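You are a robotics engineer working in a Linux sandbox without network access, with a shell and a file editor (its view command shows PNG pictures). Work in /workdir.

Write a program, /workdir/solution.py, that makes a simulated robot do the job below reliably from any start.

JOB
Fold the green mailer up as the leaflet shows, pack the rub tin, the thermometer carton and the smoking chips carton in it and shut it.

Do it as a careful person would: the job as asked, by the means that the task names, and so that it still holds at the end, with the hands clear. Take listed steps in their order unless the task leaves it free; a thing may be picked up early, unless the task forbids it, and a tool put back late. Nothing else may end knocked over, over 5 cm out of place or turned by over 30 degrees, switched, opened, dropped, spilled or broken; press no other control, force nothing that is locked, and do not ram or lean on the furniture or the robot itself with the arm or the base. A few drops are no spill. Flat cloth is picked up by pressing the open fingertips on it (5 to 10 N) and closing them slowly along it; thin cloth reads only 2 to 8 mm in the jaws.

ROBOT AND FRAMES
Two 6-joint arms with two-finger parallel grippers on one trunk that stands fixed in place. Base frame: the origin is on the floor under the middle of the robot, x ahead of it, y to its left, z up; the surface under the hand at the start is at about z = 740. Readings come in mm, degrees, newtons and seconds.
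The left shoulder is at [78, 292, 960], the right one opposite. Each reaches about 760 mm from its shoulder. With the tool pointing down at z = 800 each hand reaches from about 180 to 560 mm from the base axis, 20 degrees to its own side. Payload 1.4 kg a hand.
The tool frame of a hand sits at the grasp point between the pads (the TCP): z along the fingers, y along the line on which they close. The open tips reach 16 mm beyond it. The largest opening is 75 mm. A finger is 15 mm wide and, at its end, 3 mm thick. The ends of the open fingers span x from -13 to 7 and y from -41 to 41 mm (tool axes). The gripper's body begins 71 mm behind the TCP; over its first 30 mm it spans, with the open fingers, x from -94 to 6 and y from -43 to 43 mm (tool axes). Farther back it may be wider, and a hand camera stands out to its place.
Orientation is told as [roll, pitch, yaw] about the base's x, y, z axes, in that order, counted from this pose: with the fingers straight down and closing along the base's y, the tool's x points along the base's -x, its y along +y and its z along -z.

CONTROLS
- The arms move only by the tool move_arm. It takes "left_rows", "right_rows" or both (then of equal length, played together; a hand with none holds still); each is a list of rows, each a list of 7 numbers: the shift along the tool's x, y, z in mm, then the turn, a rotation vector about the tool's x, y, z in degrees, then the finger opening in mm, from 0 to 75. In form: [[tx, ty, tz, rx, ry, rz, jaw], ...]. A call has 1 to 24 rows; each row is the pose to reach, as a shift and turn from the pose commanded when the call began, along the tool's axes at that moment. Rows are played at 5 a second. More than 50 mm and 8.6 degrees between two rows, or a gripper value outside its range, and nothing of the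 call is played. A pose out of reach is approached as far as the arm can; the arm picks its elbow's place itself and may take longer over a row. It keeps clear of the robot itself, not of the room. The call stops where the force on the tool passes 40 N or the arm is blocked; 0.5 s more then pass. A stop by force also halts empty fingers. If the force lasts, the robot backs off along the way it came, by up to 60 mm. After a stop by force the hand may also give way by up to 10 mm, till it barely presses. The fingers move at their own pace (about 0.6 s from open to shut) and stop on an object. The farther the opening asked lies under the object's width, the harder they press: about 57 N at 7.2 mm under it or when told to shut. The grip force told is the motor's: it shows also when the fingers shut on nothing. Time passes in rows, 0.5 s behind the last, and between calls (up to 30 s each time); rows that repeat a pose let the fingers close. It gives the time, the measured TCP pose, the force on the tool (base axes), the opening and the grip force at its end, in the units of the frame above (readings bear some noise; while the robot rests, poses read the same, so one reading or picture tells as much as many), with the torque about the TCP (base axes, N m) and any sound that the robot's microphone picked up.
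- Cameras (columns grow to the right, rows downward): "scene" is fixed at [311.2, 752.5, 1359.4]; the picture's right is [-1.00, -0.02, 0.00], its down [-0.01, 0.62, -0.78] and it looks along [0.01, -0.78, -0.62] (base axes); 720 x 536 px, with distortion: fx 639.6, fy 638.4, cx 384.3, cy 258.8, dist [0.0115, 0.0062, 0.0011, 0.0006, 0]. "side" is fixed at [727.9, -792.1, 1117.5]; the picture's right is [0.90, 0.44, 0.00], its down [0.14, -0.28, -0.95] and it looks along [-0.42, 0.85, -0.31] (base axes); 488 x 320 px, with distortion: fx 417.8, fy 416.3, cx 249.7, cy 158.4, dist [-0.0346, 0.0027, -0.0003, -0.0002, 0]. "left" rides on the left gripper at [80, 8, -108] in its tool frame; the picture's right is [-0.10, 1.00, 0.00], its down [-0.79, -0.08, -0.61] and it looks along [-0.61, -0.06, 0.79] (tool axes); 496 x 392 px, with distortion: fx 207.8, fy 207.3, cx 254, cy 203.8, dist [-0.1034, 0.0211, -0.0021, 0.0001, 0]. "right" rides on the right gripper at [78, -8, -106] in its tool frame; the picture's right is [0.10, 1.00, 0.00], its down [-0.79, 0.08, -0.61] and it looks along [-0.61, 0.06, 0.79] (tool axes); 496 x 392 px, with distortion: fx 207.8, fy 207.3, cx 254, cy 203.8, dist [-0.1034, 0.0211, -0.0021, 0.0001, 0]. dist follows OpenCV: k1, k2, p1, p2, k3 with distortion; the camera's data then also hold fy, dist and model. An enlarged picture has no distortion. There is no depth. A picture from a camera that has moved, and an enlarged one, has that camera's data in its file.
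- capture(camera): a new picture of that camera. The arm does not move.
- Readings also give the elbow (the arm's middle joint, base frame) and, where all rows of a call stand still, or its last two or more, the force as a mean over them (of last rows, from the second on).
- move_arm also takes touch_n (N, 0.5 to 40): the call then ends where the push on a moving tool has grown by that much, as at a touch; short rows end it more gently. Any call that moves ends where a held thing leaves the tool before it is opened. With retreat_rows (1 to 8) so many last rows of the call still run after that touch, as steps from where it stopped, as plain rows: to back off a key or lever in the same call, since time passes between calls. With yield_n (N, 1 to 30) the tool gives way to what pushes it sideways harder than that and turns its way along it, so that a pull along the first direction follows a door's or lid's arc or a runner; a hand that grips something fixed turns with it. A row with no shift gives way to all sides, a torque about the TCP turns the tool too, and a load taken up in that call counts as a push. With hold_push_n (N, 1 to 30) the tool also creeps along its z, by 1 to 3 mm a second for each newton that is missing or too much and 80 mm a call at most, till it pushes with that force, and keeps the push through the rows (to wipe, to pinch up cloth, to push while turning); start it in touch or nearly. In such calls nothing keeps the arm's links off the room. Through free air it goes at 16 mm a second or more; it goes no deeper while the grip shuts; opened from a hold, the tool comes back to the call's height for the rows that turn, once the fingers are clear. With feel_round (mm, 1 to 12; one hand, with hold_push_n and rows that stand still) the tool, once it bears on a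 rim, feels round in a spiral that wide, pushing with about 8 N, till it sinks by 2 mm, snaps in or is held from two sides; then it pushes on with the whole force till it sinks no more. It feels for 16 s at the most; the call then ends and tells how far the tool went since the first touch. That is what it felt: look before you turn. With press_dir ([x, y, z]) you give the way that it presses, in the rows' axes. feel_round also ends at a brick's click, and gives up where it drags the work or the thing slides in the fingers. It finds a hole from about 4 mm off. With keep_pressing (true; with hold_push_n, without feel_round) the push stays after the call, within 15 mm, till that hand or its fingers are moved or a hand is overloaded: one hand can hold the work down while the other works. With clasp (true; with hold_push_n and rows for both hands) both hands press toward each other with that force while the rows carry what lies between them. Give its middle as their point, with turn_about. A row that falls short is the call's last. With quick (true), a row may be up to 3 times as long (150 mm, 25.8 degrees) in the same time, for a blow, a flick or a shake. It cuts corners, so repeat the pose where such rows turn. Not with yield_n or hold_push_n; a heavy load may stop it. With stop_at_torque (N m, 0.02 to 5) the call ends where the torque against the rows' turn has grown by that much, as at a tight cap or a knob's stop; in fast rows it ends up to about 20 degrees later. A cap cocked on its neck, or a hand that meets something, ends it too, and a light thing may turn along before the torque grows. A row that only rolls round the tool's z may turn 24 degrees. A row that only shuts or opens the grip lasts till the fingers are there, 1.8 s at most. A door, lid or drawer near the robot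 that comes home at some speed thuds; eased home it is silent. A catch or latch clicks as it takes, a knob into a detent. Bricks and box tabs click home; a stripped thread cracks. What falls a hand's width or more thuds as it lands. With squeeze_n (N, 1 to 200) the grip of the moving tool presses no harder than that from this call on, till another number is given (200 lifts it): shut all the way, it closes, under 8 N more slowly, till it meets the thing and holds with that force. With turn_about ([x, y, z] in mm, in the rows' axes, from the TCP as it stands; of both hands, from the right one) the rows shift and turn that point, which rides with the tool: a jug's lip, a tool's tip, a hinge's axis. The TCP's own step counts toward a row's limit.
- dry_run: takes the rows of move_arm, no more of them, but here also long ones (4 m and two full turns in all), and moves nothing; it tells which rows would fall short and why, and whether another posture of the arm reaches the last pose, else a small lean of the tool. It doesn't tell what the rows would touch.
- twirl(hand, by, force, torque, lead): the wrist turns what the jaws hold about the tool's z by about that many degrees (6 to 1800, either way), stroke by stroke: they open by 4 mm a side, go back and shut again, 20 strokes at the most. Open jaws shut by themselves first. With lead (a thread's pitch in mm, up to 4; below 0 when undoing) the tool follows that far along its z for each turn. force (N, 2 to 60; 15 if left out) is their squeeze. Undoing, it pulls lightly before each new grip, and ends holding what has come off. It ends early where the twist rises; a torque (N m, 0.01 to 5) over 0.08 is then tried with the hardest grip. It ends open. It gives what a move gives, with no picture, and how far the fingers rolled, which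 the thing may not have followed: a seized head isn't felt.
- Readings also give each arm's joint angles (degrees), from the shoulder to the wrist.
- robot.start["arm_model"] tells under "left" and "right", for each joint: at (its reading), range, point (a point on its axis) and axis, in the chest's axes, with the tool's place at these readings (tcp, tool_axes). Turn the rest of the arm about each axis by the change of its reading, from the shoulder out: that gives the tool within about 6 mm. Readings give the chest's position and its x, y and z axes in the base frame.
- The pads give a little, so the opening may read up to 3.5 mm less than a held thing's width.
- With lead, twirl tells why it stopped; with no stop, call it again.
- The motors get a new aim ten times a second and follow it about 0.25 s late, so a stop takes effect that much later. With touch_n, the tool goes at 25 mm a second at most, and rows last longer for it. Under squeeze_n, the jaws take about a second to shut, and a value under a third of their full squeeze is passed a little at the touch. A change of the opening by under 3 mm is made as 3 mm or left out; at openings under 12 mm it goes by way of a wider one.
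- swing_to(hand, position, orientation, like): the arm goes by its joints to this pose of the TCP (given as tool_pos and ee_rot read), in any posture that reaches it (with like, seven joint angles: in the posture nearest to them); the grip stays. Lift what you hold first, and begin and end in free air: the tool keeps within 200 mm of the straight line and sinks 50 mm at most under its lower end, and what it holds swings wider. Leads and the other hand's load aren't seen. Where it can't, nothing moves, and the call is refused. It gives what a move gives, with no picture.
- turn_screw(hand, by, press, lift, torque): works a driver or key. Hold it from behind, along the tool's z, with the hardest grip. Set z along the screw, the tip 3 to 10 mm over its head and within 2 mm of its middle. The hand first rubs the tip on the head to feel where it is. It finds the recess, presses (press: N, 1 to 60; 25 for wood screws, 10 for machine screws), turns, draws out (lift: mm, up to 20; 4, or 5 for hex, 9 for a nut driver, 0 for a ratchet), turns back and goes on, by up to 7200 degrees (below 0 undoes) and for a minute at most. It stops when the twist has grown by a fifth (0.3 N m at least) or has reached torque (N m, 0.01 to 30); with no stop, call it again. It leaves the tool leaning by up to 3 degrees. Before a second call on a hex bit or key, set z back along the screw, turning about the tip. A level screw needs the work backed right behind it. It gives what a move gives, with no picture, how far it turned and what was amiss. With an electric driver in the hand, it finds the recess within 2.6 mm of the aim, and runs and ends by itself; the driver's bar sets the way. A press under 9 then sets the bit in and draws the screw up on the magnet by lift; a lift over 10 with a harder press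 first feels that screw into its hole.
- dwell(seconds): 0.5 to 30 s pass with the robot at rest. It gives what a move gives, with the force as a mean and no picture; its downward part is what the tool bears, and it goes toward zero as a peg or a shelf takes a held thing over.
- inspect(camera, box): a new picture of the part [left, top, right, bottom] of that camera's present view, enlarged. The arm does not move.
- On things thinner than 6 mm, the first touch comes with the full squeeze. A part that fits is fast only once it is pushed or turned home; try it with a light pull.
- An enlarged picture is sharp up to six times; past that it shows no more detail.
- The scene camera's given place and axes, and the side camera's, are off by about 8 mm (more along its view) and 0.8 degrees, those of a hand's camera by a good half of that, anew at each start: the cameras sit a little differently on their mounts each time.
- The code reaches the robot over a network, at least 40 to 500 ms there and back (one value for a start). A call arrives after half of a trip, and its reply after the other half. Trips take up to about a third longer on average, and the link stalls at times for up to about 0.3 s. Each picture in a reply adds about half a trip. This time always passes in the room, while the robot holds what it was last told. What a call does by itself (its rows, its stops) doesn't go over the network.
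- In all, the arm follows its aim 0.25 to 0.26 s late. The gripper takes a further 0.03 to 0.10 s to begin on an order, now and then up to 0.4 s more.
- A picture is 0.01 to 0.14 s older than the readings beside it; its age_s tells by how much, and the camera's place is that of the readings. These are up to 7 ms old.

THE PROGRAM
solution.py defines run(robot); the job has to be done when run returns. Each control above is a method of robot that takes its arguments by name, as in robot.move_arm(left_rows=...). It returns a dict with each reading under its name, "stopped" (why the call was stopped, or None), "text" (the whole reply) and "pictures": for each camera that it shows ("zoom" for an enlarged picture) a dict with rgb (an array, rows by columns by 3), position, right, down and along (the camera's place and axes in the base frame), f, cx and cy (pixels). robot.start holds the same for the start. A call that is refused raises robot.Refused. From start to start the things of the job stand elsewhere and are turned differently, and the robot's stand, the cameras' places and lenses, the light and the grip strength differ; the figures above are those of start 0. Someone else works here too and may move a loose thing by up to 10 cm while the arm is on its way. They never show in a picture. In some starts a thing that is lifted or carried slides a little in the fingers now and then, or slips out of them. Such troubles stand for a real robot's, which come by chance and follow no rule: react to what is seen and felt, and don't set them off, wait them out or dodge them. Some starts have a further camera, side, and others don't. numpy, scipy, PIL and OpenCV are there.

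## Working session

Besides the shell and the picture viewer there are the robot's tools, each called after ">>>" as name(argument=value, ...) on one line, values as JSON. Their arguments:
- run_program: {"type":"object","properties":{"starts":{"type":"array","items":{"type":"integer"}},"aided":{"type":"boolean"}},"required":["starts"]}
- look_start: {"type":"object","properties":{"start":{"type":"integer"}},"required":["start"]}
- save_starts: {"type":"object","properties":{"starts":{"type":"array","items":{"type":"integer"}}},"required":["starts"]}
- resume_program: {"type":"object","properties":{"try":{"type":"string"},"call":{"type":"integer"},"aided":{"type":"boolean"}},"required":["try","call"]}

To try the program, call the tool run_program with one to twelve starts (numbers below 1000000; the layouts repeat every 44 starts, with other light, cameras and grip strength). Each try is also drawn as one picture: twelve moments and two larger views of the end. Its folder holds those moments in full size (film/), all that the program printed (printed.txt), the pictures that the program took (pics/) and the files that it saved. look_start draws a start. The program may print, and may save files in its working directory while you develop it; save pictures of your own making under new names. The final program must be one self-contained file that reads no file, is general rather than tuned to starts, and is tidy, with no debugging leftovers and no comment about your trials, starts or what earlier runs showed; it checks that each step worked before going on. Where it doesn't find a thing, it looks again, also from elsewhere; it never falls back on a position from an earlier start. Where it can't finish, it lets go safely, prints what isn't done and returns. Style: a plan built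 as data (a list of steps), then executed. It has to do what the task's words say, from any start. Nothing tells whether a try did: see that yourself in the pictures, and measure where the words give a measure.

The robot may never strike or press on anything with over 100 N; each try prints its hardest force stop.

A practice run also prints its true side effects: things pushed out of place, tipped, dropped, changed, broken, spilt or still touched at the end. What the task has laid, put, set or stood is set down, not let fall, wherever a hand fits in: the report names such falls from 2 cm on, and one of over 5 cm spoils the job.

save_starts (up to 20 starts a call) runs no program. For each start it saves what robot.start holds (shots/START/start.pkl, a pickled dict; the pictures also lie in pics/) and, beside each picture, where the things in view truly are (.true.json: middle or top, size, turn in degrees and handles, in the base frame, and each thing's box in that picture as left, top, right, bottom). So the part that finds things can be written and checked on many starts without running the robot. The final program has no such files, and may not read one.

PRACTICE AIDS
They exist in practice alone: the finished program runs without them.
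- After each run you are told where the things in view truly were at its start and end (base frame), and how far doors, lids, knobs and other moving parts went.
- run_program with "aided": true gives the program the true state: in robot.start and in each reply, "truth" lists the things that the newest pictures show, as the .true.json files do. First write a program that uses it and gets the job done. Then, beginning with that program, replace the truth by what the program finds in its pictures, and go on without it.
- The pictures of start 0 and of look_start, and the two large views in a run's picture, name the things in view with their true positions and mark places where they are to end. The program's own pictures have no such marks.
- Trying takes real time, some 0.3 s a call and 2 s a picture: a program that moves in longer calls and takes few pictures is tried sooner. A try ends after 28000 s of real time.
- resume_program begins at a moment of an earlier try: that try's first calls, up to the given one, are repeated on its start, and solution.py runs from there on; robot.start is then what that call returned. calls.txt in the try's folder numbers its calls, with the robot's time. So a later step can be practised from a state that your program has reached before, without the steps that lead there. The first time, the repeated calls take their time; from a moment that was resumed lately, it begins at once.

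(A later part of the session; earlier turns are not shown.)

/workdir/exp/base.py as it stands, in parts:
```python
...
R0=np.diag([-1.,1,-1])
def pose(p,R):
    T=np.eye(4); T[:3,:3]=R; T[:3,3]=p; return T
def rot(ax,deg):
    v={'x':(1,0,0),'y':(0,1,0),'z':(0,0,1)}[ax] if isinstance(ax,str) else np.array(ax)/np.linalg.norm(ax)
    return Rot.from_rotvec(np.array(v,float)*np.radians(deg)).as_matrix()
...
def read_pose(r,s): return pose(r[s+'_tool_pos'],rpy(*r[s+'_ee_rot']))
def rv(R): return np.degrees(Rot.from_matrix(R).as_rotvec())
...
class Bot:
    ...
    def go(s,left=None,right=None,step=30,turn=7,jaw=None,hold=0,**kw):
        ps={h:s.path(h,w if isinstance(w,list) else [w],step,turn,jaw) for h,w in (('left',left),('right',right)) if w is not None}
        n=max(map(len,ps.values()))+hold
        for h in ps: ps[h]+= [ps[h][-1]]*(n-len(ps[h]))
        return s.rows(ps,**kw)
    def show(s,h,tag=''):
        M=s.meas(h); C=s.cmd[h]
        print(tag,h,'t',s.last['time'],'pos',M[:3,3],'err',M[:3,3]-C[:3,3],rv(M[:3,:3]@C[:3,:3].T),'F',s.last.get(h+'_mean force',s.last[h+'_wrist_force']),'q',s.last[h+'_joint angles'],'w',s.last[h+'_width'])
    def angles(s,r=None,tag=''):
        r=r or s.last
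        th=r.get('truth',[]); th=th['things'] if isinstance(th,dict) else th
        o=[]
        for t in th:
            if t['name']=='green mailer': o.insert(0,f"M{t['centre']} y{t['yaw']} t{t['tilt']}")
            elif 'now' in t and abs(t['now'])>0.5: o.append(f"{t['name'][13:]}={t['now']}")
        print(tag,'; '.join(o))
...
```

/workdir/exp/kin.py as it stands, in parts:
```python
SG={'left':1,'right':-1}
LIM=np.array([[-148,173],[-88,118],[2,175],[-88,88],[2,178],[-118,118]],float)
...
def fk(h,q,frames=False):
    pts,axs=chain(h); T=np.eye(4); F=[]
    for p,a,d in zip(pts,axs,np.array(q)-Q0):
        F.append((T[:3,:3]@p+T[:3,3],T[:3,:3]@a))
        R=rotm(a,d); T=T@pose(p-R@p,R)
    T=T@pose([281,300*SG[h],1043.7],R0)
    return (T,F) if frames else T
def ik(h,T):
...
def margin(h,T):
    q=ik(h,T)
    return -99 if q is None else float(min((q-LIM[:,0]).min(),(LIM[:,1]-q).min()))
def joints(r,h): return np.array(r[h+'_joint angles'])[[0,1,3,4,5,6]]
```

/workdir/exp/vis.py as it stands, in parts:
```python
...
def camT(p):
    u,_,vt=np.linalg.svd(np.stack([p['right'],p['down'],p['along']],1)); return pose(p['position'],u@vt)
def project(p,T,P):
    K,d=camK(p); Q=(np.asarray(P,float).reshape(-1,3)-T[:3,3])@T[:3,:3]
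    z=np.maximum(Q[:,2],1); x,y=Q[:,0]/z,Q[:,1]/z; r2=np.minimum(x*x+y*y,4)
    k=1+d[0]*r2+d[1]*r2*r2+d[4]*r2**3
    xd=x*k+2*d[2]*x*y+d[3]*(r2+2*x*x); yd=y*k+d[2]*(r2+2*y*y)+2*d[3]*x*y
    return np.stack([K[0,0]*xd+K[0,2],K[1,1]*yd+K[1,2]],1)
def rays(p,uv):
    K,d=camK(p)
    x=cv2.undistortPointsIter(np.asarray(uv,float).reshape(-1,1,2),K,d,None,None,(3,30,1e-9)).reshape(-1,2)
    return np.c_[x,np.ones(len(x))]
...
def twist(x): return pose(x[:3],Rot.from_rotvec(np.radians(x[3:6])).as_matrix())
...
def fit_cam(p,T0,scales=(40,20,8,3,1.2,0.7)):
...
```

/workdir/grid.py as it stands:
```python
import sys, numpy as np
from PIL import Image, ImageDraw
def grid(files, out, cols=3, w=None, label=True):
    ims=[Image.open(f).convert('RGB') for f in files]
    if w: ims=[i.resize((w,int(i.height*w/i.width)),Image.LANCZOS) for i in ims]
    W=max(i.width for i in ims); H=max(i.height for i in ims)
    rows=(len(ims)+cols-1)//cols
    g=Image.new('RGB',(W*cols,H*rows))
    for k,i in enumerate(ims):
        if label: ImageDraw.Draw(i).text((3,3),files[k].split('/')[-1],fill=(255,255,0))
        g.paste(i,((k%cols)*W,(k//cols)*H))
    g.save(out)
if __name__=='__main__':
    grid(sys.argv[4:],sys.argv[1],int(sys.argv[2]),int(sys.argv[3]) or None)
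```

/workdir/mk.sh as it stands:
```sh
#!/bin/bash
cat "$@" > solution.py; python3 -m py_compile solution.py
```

View /workdir/v/a.png

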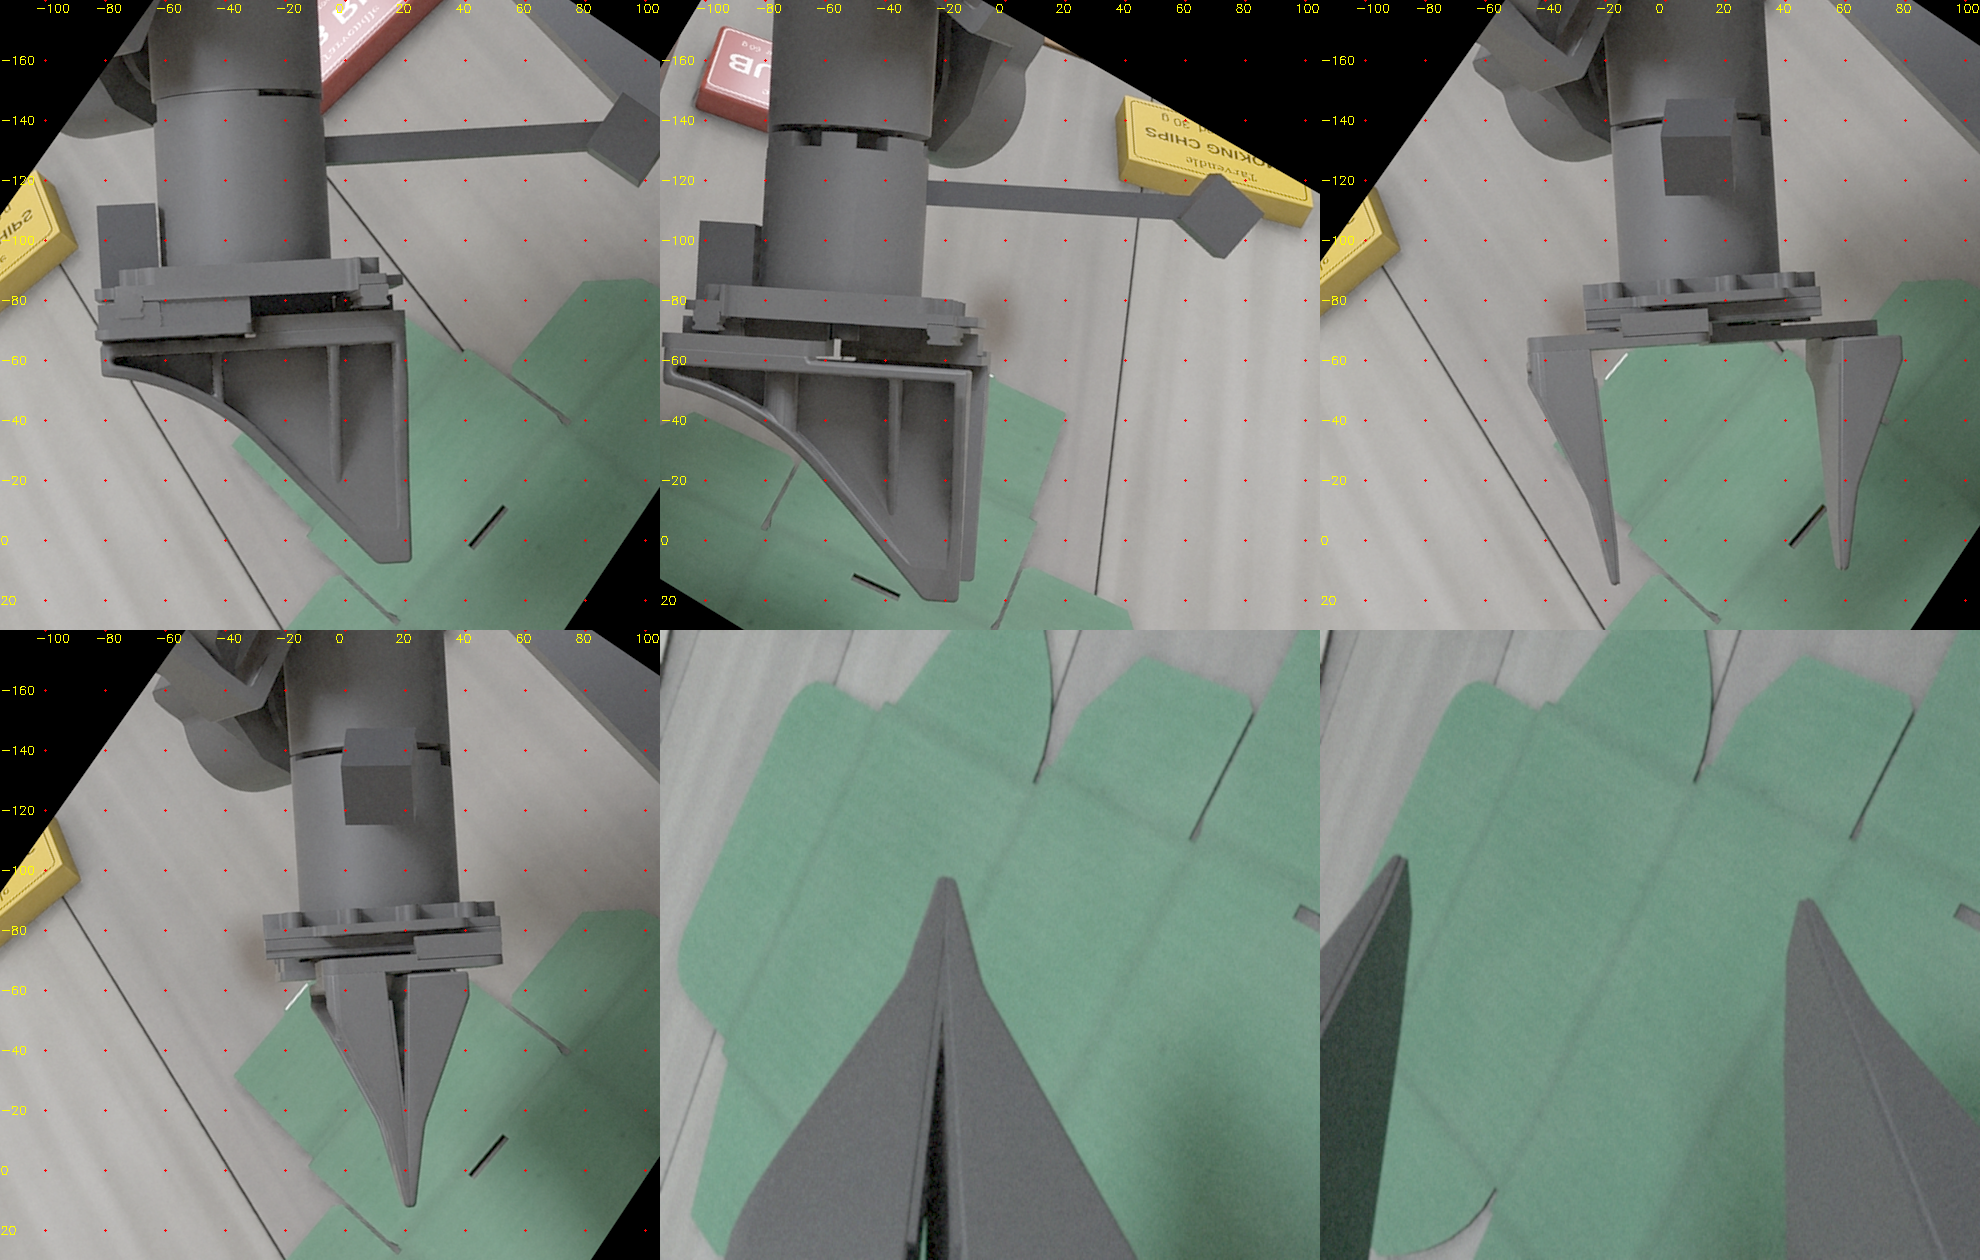

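```bash
cd /workdir
cat > tmp9.py <<'E'
for f in ('base','kin','vis'): exec(open(f'exp/{f}.py').read())
from PIL import Image
np.set_printoptions(precision=2)
def tips(p,X):
    g=p['rgb'].astype(np.float32).max(2); out=[]
    for sy in (-1,1):
        u=project(p,X,[6,38.5*sy,16])[0]
        x0,y0=int(u[0])-22,int(u[1])-22
        w=cv2.resize(g[y0:y0+60,x0:x0+45],None,fx=4,fy=4,interpolation=cv2.INTER_CUBIC)
        thr=0.5*(np.percentile(w[-60:],10)+np.percentile(w[:60],50))
        lab,n=ndi.label(w<thr); ids,c=np.unique(lab[-1][lab[-1]>0],return_counts=True)
        m=lab==ids[c.argmax()]; ys,xs=np.nonzero(m); t=ys.min()
        out.append([x0+(xs[ys<t+6].mean()+.5)/4-.5,y0+t/4-.5])
    return np.array(out)
R={'left':[],'right':[]}
for s in range(48):
    d=pickle.load(open(f'shots/{s}/start.pkl','rb'))
    for h in R:
        p=d['pictures'][h]; X=np.linalg.inv(read_pose(d,h))@camT(p)
        uv=tips(p,X); r=rays(p,uv)@X[:3,:3].T
        t=(16-X[2,3])/r[:,2]; P=X[:3,3]+r*t[:,None]
        R[h].append([*P[0,:2],*P[1,:2],*X[:3,3],p['f'],p['rgb'].shape[1],d[h+'_width']])
for h in R:
    a=np.array(R[h]); print(h,np.median(a,0),'\n',1.48*np.median(np.abs(a-np.median(a,0)),0),'\n',a.min(0),'\n',a.max(0))
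    print('sep',np.median(a[:,3]-a[:,1]),np.std(a[:,3]-a[:,1]))
E
python3 tmp9.py
```

```text
left [   6.26  -39.76    7.11   38.43   79.83    7.67 -106.37  207.8   496.     75.  ] 
 [3.99 3.14 3.25 3.29 1.38 1.   0.31 0.   0.   0.15] 
 [  -0.46  -47.34   -0.24   24.72   78.5     6.25 -106.91  207.8   496.     74.9 ] 
 [  24.51  -32.28   15.92   43.91   81.75    9.42 -105.73  207.8   496.     75.2 ]
sep 78.08626821402643 3.668949227003781
right [   6.11  -40.63    5.86   38.56   79.81   -7.83 -107.88  207.8   496.     75.  ] 
 [4.54 3.02 4.79 3.47 0.35 0.31 0.23 0.   0.   0.15] 
 [  -1.55  -46.47   -1.36   32.59   78.52   -8.25 -108.25  207.8   496.     74.9 ] 
 [  13.22  -33.34   13.     46.5    80.33   -7.18 -105.74  207.8   496.     75.2 ]
sep 78.24902205670004 2.995872975725755
```

```bash
cd /workdir; cat > exp/cal.py <<'E'
LOG=open('log.txt','a')
def log(*a): print(*a,file=LOG,flush=True)
TIP=np.array([0.5,0,16.])
def things(r):
    th=r.get('truth',[]); th=th['things'] if isinstance(th,dict) else th
    return {t['name']:t for t in th}
def tips_px(p,X,g):
    out=[]
    for sy in (-1,1):
        u=project(p,X,[6,38.5*sy,16])[0]
        x0,y0=int(u[0])-25,int(u[1])-25
        w=cv2.resize(g[y0:y0+65,x0:x0+51],None,fx=4,fy=4,interpolation=cv2.INTER_CUBIC)
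        thr=0.5*(np.percentile(w[-60:],10)+np.percentile(w[:60],50))
        lab,n=ndi.label(w<thr); ids,c=np.unique(lab[-1][lab[-1]>0],return_counts=True)
        m=lab==ids[c.argmax()]; ys,xs=np.nonzero(m); t=ys.min()
        out.append([x0+(xs[ys<t+6].mean()+.5)/4-.5,y0+t/4-.5])
    return np.array(out)
def hand(p,az,tilt,xaz,pt=TIP):
    """tool z leans by tilt toward azimuth az; before leaning, tool -x points to azimuth xaz."""
    R=rot([-np.sin(np.radians(az)),np.cos(np.radians(az)),0],-tilt)@rot('z',xaz)@R0
    return pose(np.array(p,float)-R@np.array(pt,float),R)
class Rig(Bot):
    def __init__(s,robot,state=None):
        super().__init__(robot); s.off={h:np.zeros(6) for h in SG}; s.n=0
        if state: s.__dict__.update({k:(dict((h,np.array(x)) for h,x in v.items()) if isinstance(v,dict) else np.array(v)) for k,v in state.items()}); s.jaw={h:float(v) for h,v in s.jaw.items()}
        else: s.X={h:np.linalg.inv(read_pose(robot.start,h))@camT(robot.start['pictures'][h]) for h in SG}
    def save(s,name):
        st={k:({h:np.array(x).tolist() for h,x in v.items()} if isinstance(v,dict) else v.tolist()) for k,v in s.__dict__.items() if k in('off','X','B','cmd','jaw')}
        open(name+'.state','w').write('STATE='+repr(st)+'\n'); log('SAVED',name,'t',s.last.get('time'))
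    def true(s,h): return fk(h,joints(s.last,h)+s.off[h])
    def aim(s,h,T):
        q=ik(h,T)
        if q is None: raise RuntimeError(f'{h} out of reach {T[:3,3]}')
        q=q-s.off[h]
        if (q<LIM[:,0]+1).any() or (q>LIM[:,1]-1).any(): raise RuntimeError(f'{h} limit {T[:3,3]} {q}')
        return fk(h,q)
    def want(s,h): return fk(h,ik(h,s.cmd[h])+s.off[h])
    def to(s,left=None,right=None,frame=None,**kw):
        F=s.B if frame is None else frame
        a={h:[s.aim(h,F@T) for T in (w if isinstance(w,list) else [w])] for h,w in (('left',left),('right',right)) if w is not None}
        r=s.go(**a,**kw)
        if 'out of reach' in r['text']: print([l for l in r['text'].split('\n') if 'reach' in l])
        return r
    def rel(s,h,pt=TIP):
        T=np.linalg.inv(s.B)@s.true(h); W=np.linalg.inv(s.B)@s.want(h); F=np.array(s.last.get(h+'_mean force',s.last[h+'_wrist_force']))@s.B[:3,:3]
        p=T[:3,3]+T[:3,:3]@pt
        return f"{h[0]} tip {p} e {p-(W[:3,3]+W[:3,:3]@pt)} F {F} w {s.last[h+'_width']}"
    def seen(s,h,pt=TIP):
        p=s.r.capture(camera=h)['pictures'][h]
        T,n,info=fit_cam(p,np.linalg.inv(s.B)@s.true(h)@s.X[h],scales=(8,3,1.2,.7)); T=T@np.linalg.inv(s.X[h])
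        return T[:3,3]+T[:3,:3]@pt,n
    def ang(s,tag='',cam='scene',box=None):
        r=s.r.capture(camera=cam) if box is None else s.r.inspect(camera=cam,box=list(box))
        th=things(r); o=[]
        for n,t in th.items():
            if n=='green mailer': o.insert(0,f"M{[int(v) for v in t['centre']]} y{t['yaw']:.0f} t{t['tilt']}")
            elif 'now' in t and abs(t['now'])>0.5: o.append(''.join(w[0] for w in n.split()[2:])+f"={t['now']:.0f}")
        return tag+' '+' '.join(o)
    def zoom(s,P,cam='scene',half=110):
        p=s.r.start['pictures'][cam] if 'pictures' in s.r.start and cam in s.r.start['pictures'] else s.pics[cam]
        u=project(p,camT(p),(s.B@np.r_[P,1])[:3])[0]; H,W=p['rgb'].shape[:2]; hh=half*H/W
        x=np.clip(u[0],half,W-half); y=np.clip(u[1],hh,H-hh)
        return [int(x-half),int(y-hh),int(x+half),int(y+hh)]
    def calibrate(s,B0):
        s.B=B0; views=[]; c=B0[:3,3]; gs={h:[] for h in SG}
        for k,(dx,dy,z,tilt,daz,dr) in enumerate([(20,130,170,15,0,0),(0,100,110,30,-45,-30),(10,90,100,25,45,40),(-10,120,70,10,0,0)]):
            a={}
            for h,sg in SG.items():
                p=np.array([c[0]+dx,c[1]+sg*dy,740+z]); az=np.degrees(np.arctan2(p[1]-300*sg,p[0]-60))
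                for extra in range(0,40,3):
                    T=hand(p,az+daz*sg*(1-extra/60),tilt+extra,az+dr*sg)
                    if margin(h,T)>6: break
                a[h]=T
            s.to(**a,frame=np.eye(4),hold=3,step=45,turn=8,jaw=75)
            for h in SG:
                p=s.r.capture(camera=h)['pictures'][h]; q=joints(s.last,h)
                T,n,info=fit_cam(p,np.linalg.inv(B0)@fk(h,q+[0,-2,1,-2,0,0])@s.X[h]); gs[h].append(p['rgb'].astype(np.float32).max(2))
                log('view',h,n,info and info['n'])
                if n>300: views.append((h,q,T))
        tp={h:tips_px(p,s.X[h],np.max(gs[h],0)) for h in SG}
        def res(x):
            B=B0@twist([x[0],x[1],0,0,0,x[2]]); R=[]
            for i,h in enumerate(SG):
                o=x[3+12*i:9+12*i]; m=x[9+12*i:15+12*i]; X=s.X[h]@twist(m)
                R+=[*((o-[0,-2,1,-2,0,0])/[.5,1,1.5,1.5,1,2]),*(m[:3]/4),*(m[3:]/.45)]
                R+=list(((project(p,X,[[6.3,-39.1,16],[6.3,39.1,16]])-tp[h])/.4).ravel())
                for hh,q,T in views:
                    if hh==h:
                        E=np.linalg.inv(fk(h,q+o))@B@T@np.linalg.inv(X); R+=[*(E[:3,3]/.9),*(rv(E[:3,:3])/.3)]
            return np.array(R)
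        f=least_squares(res,np.zeros(27),loss='soft_l1'); x=f.x
        s.B=B0@twist([x[0],x[1],0,0,0,x[2]])
        for i,h in enumerate(SG): s.off[h]=x[3+12*i:9+12*i]; s.X[h]=s.X[h]@twist(x[9+12*i:15+12*i])
        log('cal',x,'rms',np.std(f.fun),np.abs(f.fun).max())
def truthB(r):
    m=things(r)['green mailer']; return pose([*m['centre'][:2],740],rot('z',m['yaw']))
E
cat > exp/e3.py <<'E'
def run(robot):
    b=Rig(robot); b.calibrate(truthB(robot.start)); b.save('a')
    # box frame: +x = robot's right, +y = away
    H=lambda z: hand([-30,0,z],30,25,60)
    b.to(left=H(30),right=hand([250,0,60],180,30,90),jaw=0)
    for z in (10,5,3,1,-1,-3,-5):
        b.to(left=H(z),hold=4); log(z,b.rel('left'),b.seen('left'))
    for k in range(3):
        b.last=robot.dwell(seconds=1.5); log(b.rel('left'))
    b.save('b')
    PT=np.array([0.5,-21,16])
    S=lambda x,z,t=35: hand([x,-25,z],180,t,90,PT)
    b.to(right=S(250,15),jaw=40)
    for z in (5,2,0,-1,-2):
        b.to(right=S(250,z),hold=3); log(z,b.rel('right',PT),b.seen('right',PT))
    box=b.zoom([230,-10,20])
    for x in (244,240,236,232,226,220,210):
        b.to(right=S(x,-2),hold=2,step=3); log(x,b.rel('right',PT),b.ang(box=box))
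    log(b.rel('left'))
E
./mk.sh exp/base.py exp/kin.py exp/vis.py exp/cal.py exp/e3.py
```

```text
(no output)
```

>>> run_program(starts=[16], aided=true)

```text
start 16: the program ran to its end; ended at 52 s after 55 calls; force stops 0; side effects: gift mailer is still touched; gift mailer right inner is still touched; picture: runs/008_start16/film.png
truly, at the start (base frame, mm): green mailer middle [384.0, 6.0, 741.0], turned -92.0 degrees; rub tin middle [377.0, 312.0, 748.0], turned 58.0 degrees; green mailer inside top [388.0, 6.0, 743.0], turned -92.0 degrees; thermometer carton middle [599.0, -280.0, 748.0], turned 98.0 degrees; smoking chips carton middle [612.0, 310.0, 748.0], turned -140.0 degrees; green mailer left wall top middle [391.0, 174.0, 741.0], turned to -0.0 degrees (shut 90.0, open 0.0); green mailer left outer wall middle [389.0, 135.0, 741.0], turned to -0.0 degrees (shut 90.0, open 0.0); green mailer left inner wall middle [393.0, 212.0, 741.0], turned to -0.0 degrees (shut 90.0, open 0.0); green mailer left front ear middle [303.0, 123.0, 741.0], turned to -0.0 degrees (shut 90.0, open 0.0); green mailer right front ear middle [294.0, -103.0, 741.0], turned to -0.0 degrees (shut 90.0, open 0.0); green mailer left back ear middle [474.0, 116.0, 741.0], turned to 0.0 degrees (shut 90.0, open 0.0); green mailer front wall middle [297.0, 10.0, 741.0], turned to 0.0 degrees (shut 90.0, open 0.0); green mailer right outer wall middle [379.0, -122.0, 741.0], turned to -0.0 degrees (shut 90.0, open 0.0); green mailer right wall top middle [377.0, -161.0, 741.0], turned to -0.0 degrees (shut 90.0, open 0.0); green mailer back wall middle [471.0, 3.0, 741.0], turned to -0.0 degrees (shut 90.0, open 0.0); green mailer right inner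 wall middle [376.0, -199.0, 741.0], turned to -0.0 degrees (shut 90.0, open 0.0)
truly, at the end (base frame, mm): green mailer middle [386.0, 11.0, 741.0], turned -93.0 degrees; rub tin middle [377.0, 312.0, 748.0], turned 58.0 degrees; green mailer inside top [390.0, 11.0, 743.0], turned -93.0 degrees; thermometer carton middle [599.0, -280.0, 748.0], turned 98.0 degrees; smoking chips carton middle [612.0, 310.0, 748.0], turned -140.0 degrees; green mailer right inner wall middle [376.0, -195.0, 742.0], turned to 0.0 degrees (shut 90.0, open 0.0); green mailer right wall top middle [378.0, -157.0, 741.0], turned to -0.0 degrees (shut 90.0, open 0.0); green mailer back wall middle [473.0, 6.0, 741.0], turned to -0.0 degrees (shut 90.0, open 0.0); green mailer front wall middle [299.0, 15.0, 742.0], turned to 0.0 degrees (shut 90.0, open 0.0); green mailer left outer wall middle [392.0, 140.0, 742.0], turned to 0.0 degrees (shut 90.0, open 0.0); green mailer right outer wall middle [379.0, -118.0, 741.0], turned to -0.0 degrees (shut 90.0, open 0.0); green mailer left back ear middle [477.0, 119.0, 742.0], turned to 0.0 degrees (shut 90.0, open 0.0); green mailer left front ear middle [306.0, 128.0, 742.0], turned to 0.0 degrees (shut 90.0, open 0.0); green mailer left wall top middle [394.0, 178.0, 742.0], turned to 0.0 degrees (shut 90.0, open 0.0); green mailer right front ear middle [295.0, -97.0, 742.0], turned to 0.0 degrees (shut 90.0, open 0.0); green mailer right back ear middle [466.0, -106.0, 742.0], turned to 0.0 degrees (shut 90.0, open 0.0)
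truly, parts that move: green mailer left wall top turns from 90 (shut) to 0 (open) degrees: -0 at the start, -0 to -0 on the way, 0 at the end; green mailer left outer wall turns from 90 (shut) to 0 (open) degrees: -0 at the start, -0 to -0 on the way, 0 at the end; green mailer left inner wall turns from 90 (shut) to 0 (open) degrees: -0 at the start, -0 to -0 on the way, -0 at the end; green mailer left front ear turns from 90 (shut) to 0 (open) degrees: -0 at the start, -0 to -0 on the way, 0 at the end; green mailer right front ear turns from 90 (shut) to 0 (open) degrees: -0 at the start, -0 to -0 on the way, 0 at the end; green mailer left back ear turns from 90 (shut) to 0 (open) degrees: 0 at the start, 0 to 0 on the way, 0 at the end; green mailer front wall turns from 90 (shut) to 0 (open) degrees: 0 at the start, 0 to 0 on the way, 0 at the end; green mailer right outer wall turns from 90 (shut) to 0 (open) degrees: -0 at the start, -0 to -0 on the way, -0 at the end
```

```bash
cd /workdir; d=$(ls -d runs/* | tail -1); cat $d/log.txt;  python3 grid.py v/a.png 4 480 $d/pics/*zoom.png $(ls $d/film/* | tail -1)
```

```text
view left 663 755
view right 669 731
view left 671 758
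view right 734 784
view left 673 686
view right 688 709
view left 917 968
view right 786 851
cal [ 1.2  7.9 -0.8  0.2 -1.2  0.7 -2.3 -0.3 -0.4 -0.6  0.3  1.  -0.3 -0.1 -0.4 -0.1 -1.1  0.6 -1.4  0.2 -1.8  6.5 -1.9 -1.7  0.   0.1  0. ] rms 0.5429399821253346 1.6306171247625079
SAVED a t 10.8
10 l tip [-30.9   2.3  11.9] e [-0.9  2.3  1.9] F [-0.1  0.4  1.3] w 0.0 (array([-32.5,   2.8,   9.3]), 689)
5 l tip [-30.9   2.3   9.7] e [-0.9  2.3  4.7] F [-0.4  0.3  3.2] w 0.0 (array([-32.3,   2.9,   7.6]), 683)
3 l tip [-30.9   2.3   9.7] e [-0.9  2.3  6.7] F [-1.2 -1.1  4.7] w 0.0 (array([-32.4,   3. ,   7.5]), 681)
1 l tip [-30.7   2.7   9.8] e [-0.7  2.7  8.8] F [-1.  -0.5  5.4] w 0.0 (array([-32.3,   2.9,   7.4]), 680)
-1 l tip [-30.4   2.5   9.9] e [-0.4  2.5 10.9] F [-1.9 -2.   6.7] w 0.0 (array([-32.3,   2.9,   7.4]), 687)
-3 l tip [-30.5   2.2   9.6] e [-0.5  2.2 12.6] F [-2.4 -1.5  8.6] w 0.0 (array([-32.3,   2.9,   7.3]), 689)
-5 l tip [-30.5   2.2   9.6] e [-0.5  2.2 14.6] F [-2.5 -2.   9.1] w 0.0 (array([-32.3,   2.9,   7.3]), 688)
l tip [-30.5   2.2   9.6] e [-0.5  2.2 14.6] F [-2.4 -1.7  8.9] w 0.0
l tip [-30.5   2.2   9.6] e [-0.5  2.2 14.6] F [-2.4 -1.7  9. ] w 0.0
l tip [-30.5   2.2   9.6] e [-0.5  2.2 14.6] F [-2.6 -1.8  8.9] w 0.0
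SAVED b t 32.2
5 r tip [250.9 -24.9   6.8] e [0.9 0.1 1.8] F [ 0.2 -0.3  1. ] w 40.0 (array([252.9, -22.7,   7.2]), 531)
2 r tip [250.9 -24.7   3.6] e [0.9 0.3 1.6] F [-0.  -0.6  0.9] w 40.0 (array([253.1, -23. ,   4. ]), 533)
0 r tip [251.4 -24.5   3.1] e [1.4 0.5 3.1] F [ 0.2 -1.1  2.7] w 39.9 (array([253.1, -23.1,   3.4]), 541)
-1 r tip [251.4 -24.5   3.1] e [1.4 0.5 4.1] F [-0.  -1.3  3.1] w 39.9 (array([253.1, -23.1,   3.4]), 540)
-2 r tip [251.4 -24.5   3.1] e [1.4 0.5 5.1] F [ 0.6 -1.6  4.1] w 39.9 (array([253.1, -23.1,   3.4]), 537)
244 r tip [250.1 -24.3   3.2] e [6.1 0.7 5.2] F [4.  0.8 3.5] w 40.0  M[384, 6, 741] y-92 t0
240 r tip [249.7 -24.3   3.1] e [9.7 0.7 5.1] F [6.6 0.9 5.4] w 40.0  M[384, 6, 741] y-92 t0
236 r tip [249.4 -24.    3.2] e [13.4  1.   5.2] F [7.9 0.5 6.1] w 40.0  M[384, 6, 741] y-92 t0
232 r tip [245.9 -23.7   3. ] e [13.9  1.3  5. ] F [7.1 0.3 6.1] w 40.0  M[384, 6, 741] y-92 t0
226 r tip [239.  -21.3   3.3] e [13.   3.7  5.3] F [5.2 0.2 6.5] w 40.0  M[384, 7, 741] y-92 t0
220 r tip [236.2 -20.8   3.2] e [16.2  4.2  5.2] F [7.8 0.6 7.1] w 40.0  M[385, 9, 741] y-93 t0
210 r tip [233.7 -21.2   3.2] e [23.7  3.8  5.2] F [10.1  1.   8.9] w 40.3  M[386, 11, 741] y-93 t0
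l tip [-30.7   3.9   9.8] e [-0.7  3.9 14.8] F [-2.5 -1.4  7.2] w 0.0
```

View /workdir/v/a.png

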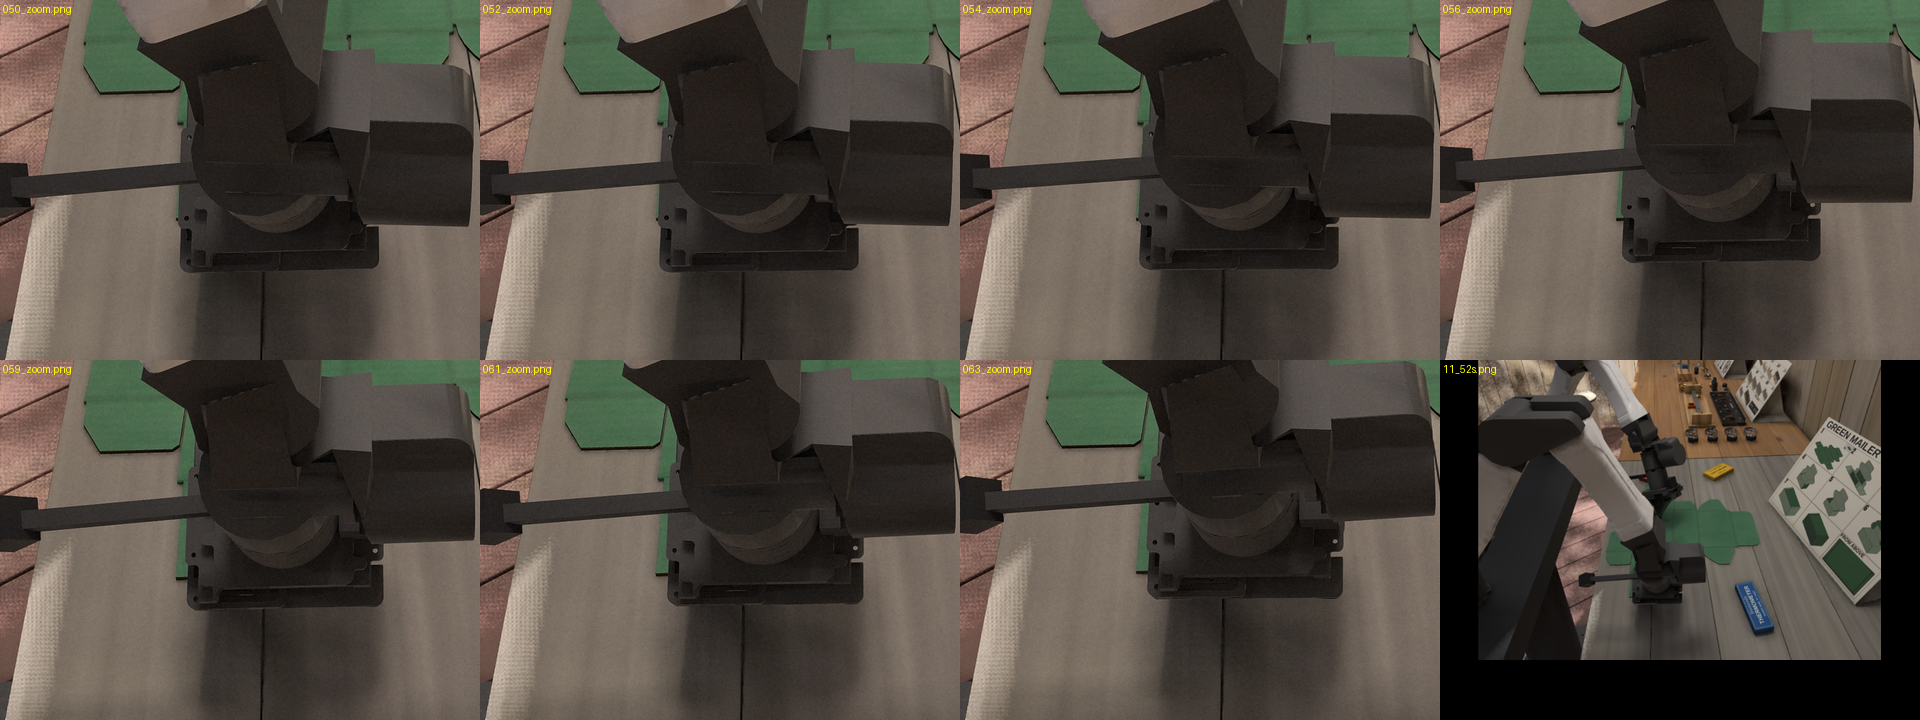

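```bash
cd /workdir
grep -n "" runs/008_start16/calls.txt | sed -n 26,34p; cat > exp/e4.py <<'E'
def run(robot):
    b=Rig(robot,STATE)
    H=lambda z: hand([-30,0,z],30,25,60)
    b.to(left=H(-15),hold=2); log(b.rel('left'))
    PT=np.array([0.5,-21,16])
    S=lambda x,z,t=35: hand([x,-25,z],180,t,90,PT)
    box=[150,120,330,262]
    for tilt in (35,):
        b.to(right=S(246,15,tilt),jaw=40)
        b.to(right=S(246,2,tilt),hold=3); log(b.rel('right',PT),b.seen('right',PT))
        b.to(right=S(232,2,tilt),hold=3,step=3); log(b.rel('right',PT),b.ang(cam='right',box=box))
        for x,z in ((232,5),(232,9),(230,14),(226,20),(220,25),(210,30),(200,40)):
            b.to(right=S(x,z,tilt),hold=2,step=3); log(x,z,b.rel('right',PT),b.ang(cam='right',box=box))
    log(b.rel('left'))
E
./mk.sh exp/base.py exp/kin.py exp/vis.py exp/cal.py runs/008_start16/b.state exp/e4.py
```

```text
26:26 25.9 s move_arm
27:27 25.9 s capture
28:28 28.1 s dwell
29:29 30.2 s dwell
30:30 32.2 s dwell
31:31 33.2 s move_arm
32:32 34.6 s move_arm
33:33 34.7 s capture
34:34 36.1 s move_arm
```

>>> resume_program(try="008_start16", call=30, aided=true)

```text
start 16: the program ran to its end; ended at 50 s after 20 calls; force stops 0; side effects: gift mailer is still touched; gift mailer right inner is still touched; picture: runs/009_start16/film.png
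truly, at the start (base frame, mm): green mailer middle [384.0, 6.0, 741.0], turned -92.0 degrees; rub tin middle [377.0, 312.0, 748.0], turned 58.0 degrees; green mailer inside top [388.0, 6.0, 743.0], turned -92.0 degrees; thermometer carton middle [599.0, -280.0, 748.0], turned 98.0 degrees; smoking chips carton middle [612.0, 310.0, 748.0], turned -140.0 degrees; green mailer left wall top middle [391.0, 174.0, 741.0], turned to -0.0 degrees (shut 90.0, open 0.0); green mailer left outer wall middle [389.0, 135.0, 741.0], turned to -0.0 degrees (shut 90.0, open 0.0); green mailer left inner wall middle [393.0, 212.0, 741.0], turned to -0.0 degrees (shut 90.0, open 0.0); green mailer left front ear middle [303.0, 123.0, 741.0], turned to -0.0 degrees (shut 90.0, open 0.0); green mailer right front ear middle [294.0, -103.0, 741.0], turned to -0.0 degrees (shut 90.0, open 0.0); green mailer left back ear middle [474.0, 116.0, 741.0], turned to 0.0 degrees (shut 90.0, open 0.0); green mailer front wall middle [297.0, 10.0, 741.0], turned to 0.0 degrees (shut 90.0, open 0.0); green mailer right outer wall middle [379.0, -122.0, 741.0], turned to -0.0 degrees (shut 90.0, open 0.0); green mailer right wall top middle [377.0, -161.0, 741.0], turned to -0.0 degrees (shut 90.0, open 0.0); green mailer back wall middle [471.0, 3.0, 741.0], turned to -0.0 degrees (shut 90.0, open 0.0); green mailer right inner wall middle [376.0, -199.0, 741.0], turned to -0.0 degrees (shut 90.0, open 0.0)
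truly, at the end (base frame, mm): green mailer middle [385.0, 6.0, 741.0], turned -92.0 degrees; rub tin middle [377.0, 312.0, 748.0], turned 58.0 degrees; green mailer inside top [389.0, 6.0, 743.0], turned -92.0 degrees; thermometer carton middle [599.0, -280.0, 748.0], turned 98.0 degrees; smoking chips carton middle [612.0, 310.0, 748.0], turned -140.0 degrees; green mailer right inner wall middle [376.0, -197.0, 754.0], turned to 10.5 degrees (shut 90.0, open 0.0); green mailer right wall top middle [378.0, -162.0, 742.0], turned to 9.3 degrees (shut 90.0, open 0.0); green mailer left outer wall middle [390.0, 135.0, 742.0], turned to 0.0 degrees (shut 90.0, open 0.0); green mailer back wall middle [472.0, 2.0, 741.0], turned to 0.0 degrees (shut 90.0, open 0.0); green mailer front wall middle [298.0, 10.0, 742.0], turned to 0.0 degrees (shut 90.0, open 0.0); green mailer right outer wall middle [379.0, -123.0, 741.0], turned to -0.0 degrees (shut 90.0, open 0.0); green mailer left back ear middle [475.0, 115.0, 742.0], turned to 0.0 degrees (shut 90.0, open 0.0); green mailer left front ear middle [304.0, 122.0, 742.0], turned to 0.0 degrees (shut 90.0, open 0.0); green mailer left wall top middle [392.0, 174.0, 742.0], turned to -0.0 degrees (shut 90.0, open 0.0); green mailer right front ear middle [294.0, -103.0, 742.0], turned to 0.0 degrees (shut 90.0, open 0.0); green mailer right back ear middle [465.0, -110.0, 742.0], turned to 0.0 degrees (shut 90.0, open 0.0)
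truly, parts that move: green mailer left wall top turns from 90 (shut) to 0 (open) degrees: -0 at the start, -0 to -0 on the way, -0 at the end; green mailer left outer wall turns from 90 (shut) to 0 (open) degrees: -0 at the start, -0 to -0 on the way, 0 at the end; green mailer left inner wall turns from 90 (shut) to 0 (open) degrees: -0 at the start, -0 to -0 on the way, -0 at the end; green mailer left front ear turns from 90 (shut) to 0 (open) degrees: -0 at the start, -0 to -0 on the way, 0 at the end; green mailer right front ear turns from 90 (shut) to 0 (open) degrees: -0 at the start, -0 to -0 on the way, 0 at the end; green mailer left back ear turns from 90 (shut) to 0 (open) degrees: 0 at the start, 0 to 0 on the way, 0 at the end; green mailer front wall turns from 90 (shut) to 0 (open) degrees: 0 at the start, 0 to 0 on the way, 0 at the end; green mailer right outer wall turns from 90 (shut) to 0 (open) degrees: -0 at the start, -0 to 2.1 on the way, -0 at the end
```

```bash
cd /workdir; d=$(ls -d runs/* | tail -1); cat $d/log.txt;  python3 grid.py v/a.png 4 400 $d/pics/*zoom.png; tail -3 $d/calls.txt
```

```text
l tip [-29.9   2.9   9.5] e [ 0.1  2.9 24.5] F [-3.8 -2.8 14.4] w 0.0
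r tip [248.6 -23.6   3.9] e [2.6 1.4 1.9] F [0.9 0.2 1.2] w 40.0 (array([250.5, -22.4,   4.4]), 554)
r tip [240.1 -22.9   3.3] e [8.1 2.1 1.3] F [4.2 1.7 1.8] w 40.0  M[384, 6, 741] y-92 t0
232 5 r tip [240.1 -23.1   3. ] e [ 8.1  1.9 -2. ] F [3.6 1.9 0.2] w 40.0  M[384, 6, 741] y-92 t0
232 9 r tip [240.3 -23.2   4.5] e [ 8.3  1.8 -4.5] F [ 3.2  2.1 -1.4] w 40.2  M[385, 6, 741] y-92 t0
230 14 r tip [240.  -23.2   9.5] e [10.   1.8 -4.5] F [ 3.4  1.8 -1.2] w 40.2  M[385, 6, 741] y-92 t0 riw=1 rwt=1 row=2
226 20 r tip [239.  -22.7  15.6] e [13.   2.3 -4.4] F [ 4.6  1.3 -0.4] w 40.3  M[385, 6, 741] y-92 t0 riw=3 rwt=3 row=2
220 25 r tip [238.3 -22.8  17.9] e [18.3  2.2 -7.1] F [ 6.2  1.6 -1. ] w 40.5  M[385, 6, 741] y-92 t0 riw=4 rwt=4 row=2
210 30 r tip [236.2 -22.9  21. ] e [26.2  2.1 -9. ] F [ 8.8  1.5 -0.5] w 40.6  M[385, 6, 741] y-92 t0 riw=7 rwt=7
200 40 r tip [233.8 -22.8  28.4] e [ 33.8   2.2 -11.6] F [10.6 -0.3  1.4] w 40.7  M[385, 6, 741] y-92 t0 riw=10 rwt=9
l tip [-29.5   3.1   9.6] e [ 0.5  3.1 24.6] F [-4.2 -3.  14.4] w 0.0
48 48.0 s inspect
49 50.0 s move_arm
50 50.1 s inspect
```

View /workdir/v/a.png

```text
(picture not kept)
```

```bash
cd /workdir
sed -n 10,14p runs/008_start16/calls.txt; cat > exp/e5.py <<'E'
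def run(robot):
    b=Rig(robot,STATE)
    H=lambda z: hand([-45,35,z],10,35,60)
    b.to(left=H(40),jaw=0); b.to(left=H(-15),hold=2); log(b.rel('left'))
    PT=np.array([0.5,21,16])
    def S(a,r,t=35,dz=0): return hand([40,-51.5-r*np.cos(np.radians(a)),4+dz+r*np.sin(np.radians(a))],90,t,180,PT)
    b.to(right=S(0,80,dz=40),jaw=40)
    b.to(right=S(0,80,dz=-2),hold=3); log(b.rel('right',PT),b.seen('right',PT))
    b.to(right=S(0,64,dz=-2),hold=3,step=3); log(b.rel('right',PT),b.ang(cam='right'))
    for a in (10,20,30,40):
        b.to(right=S(a,64),hold=2,step=3); log(a,b.rel('right',PT),b.ang(cam='right'))
    b.to(right=S(40,85),hold=4,step=3); log('free',b.rel('right',PT),b.ang(cam='right'))
    b.last=robot.dwell(seconds=3); log(b.ang(cam='right'))
    b.save('c')
E
./mk.sh exp/base.py exp/kin.py exp/vis.py exp/cal.py runs/008_start16/a.state exp/e5.py
```

```text
10 10.8 s move_arm
11 10.8 s capture
12 11.0 s capture
13 13.8 s move_arm
14 15.4 s move_arm
```

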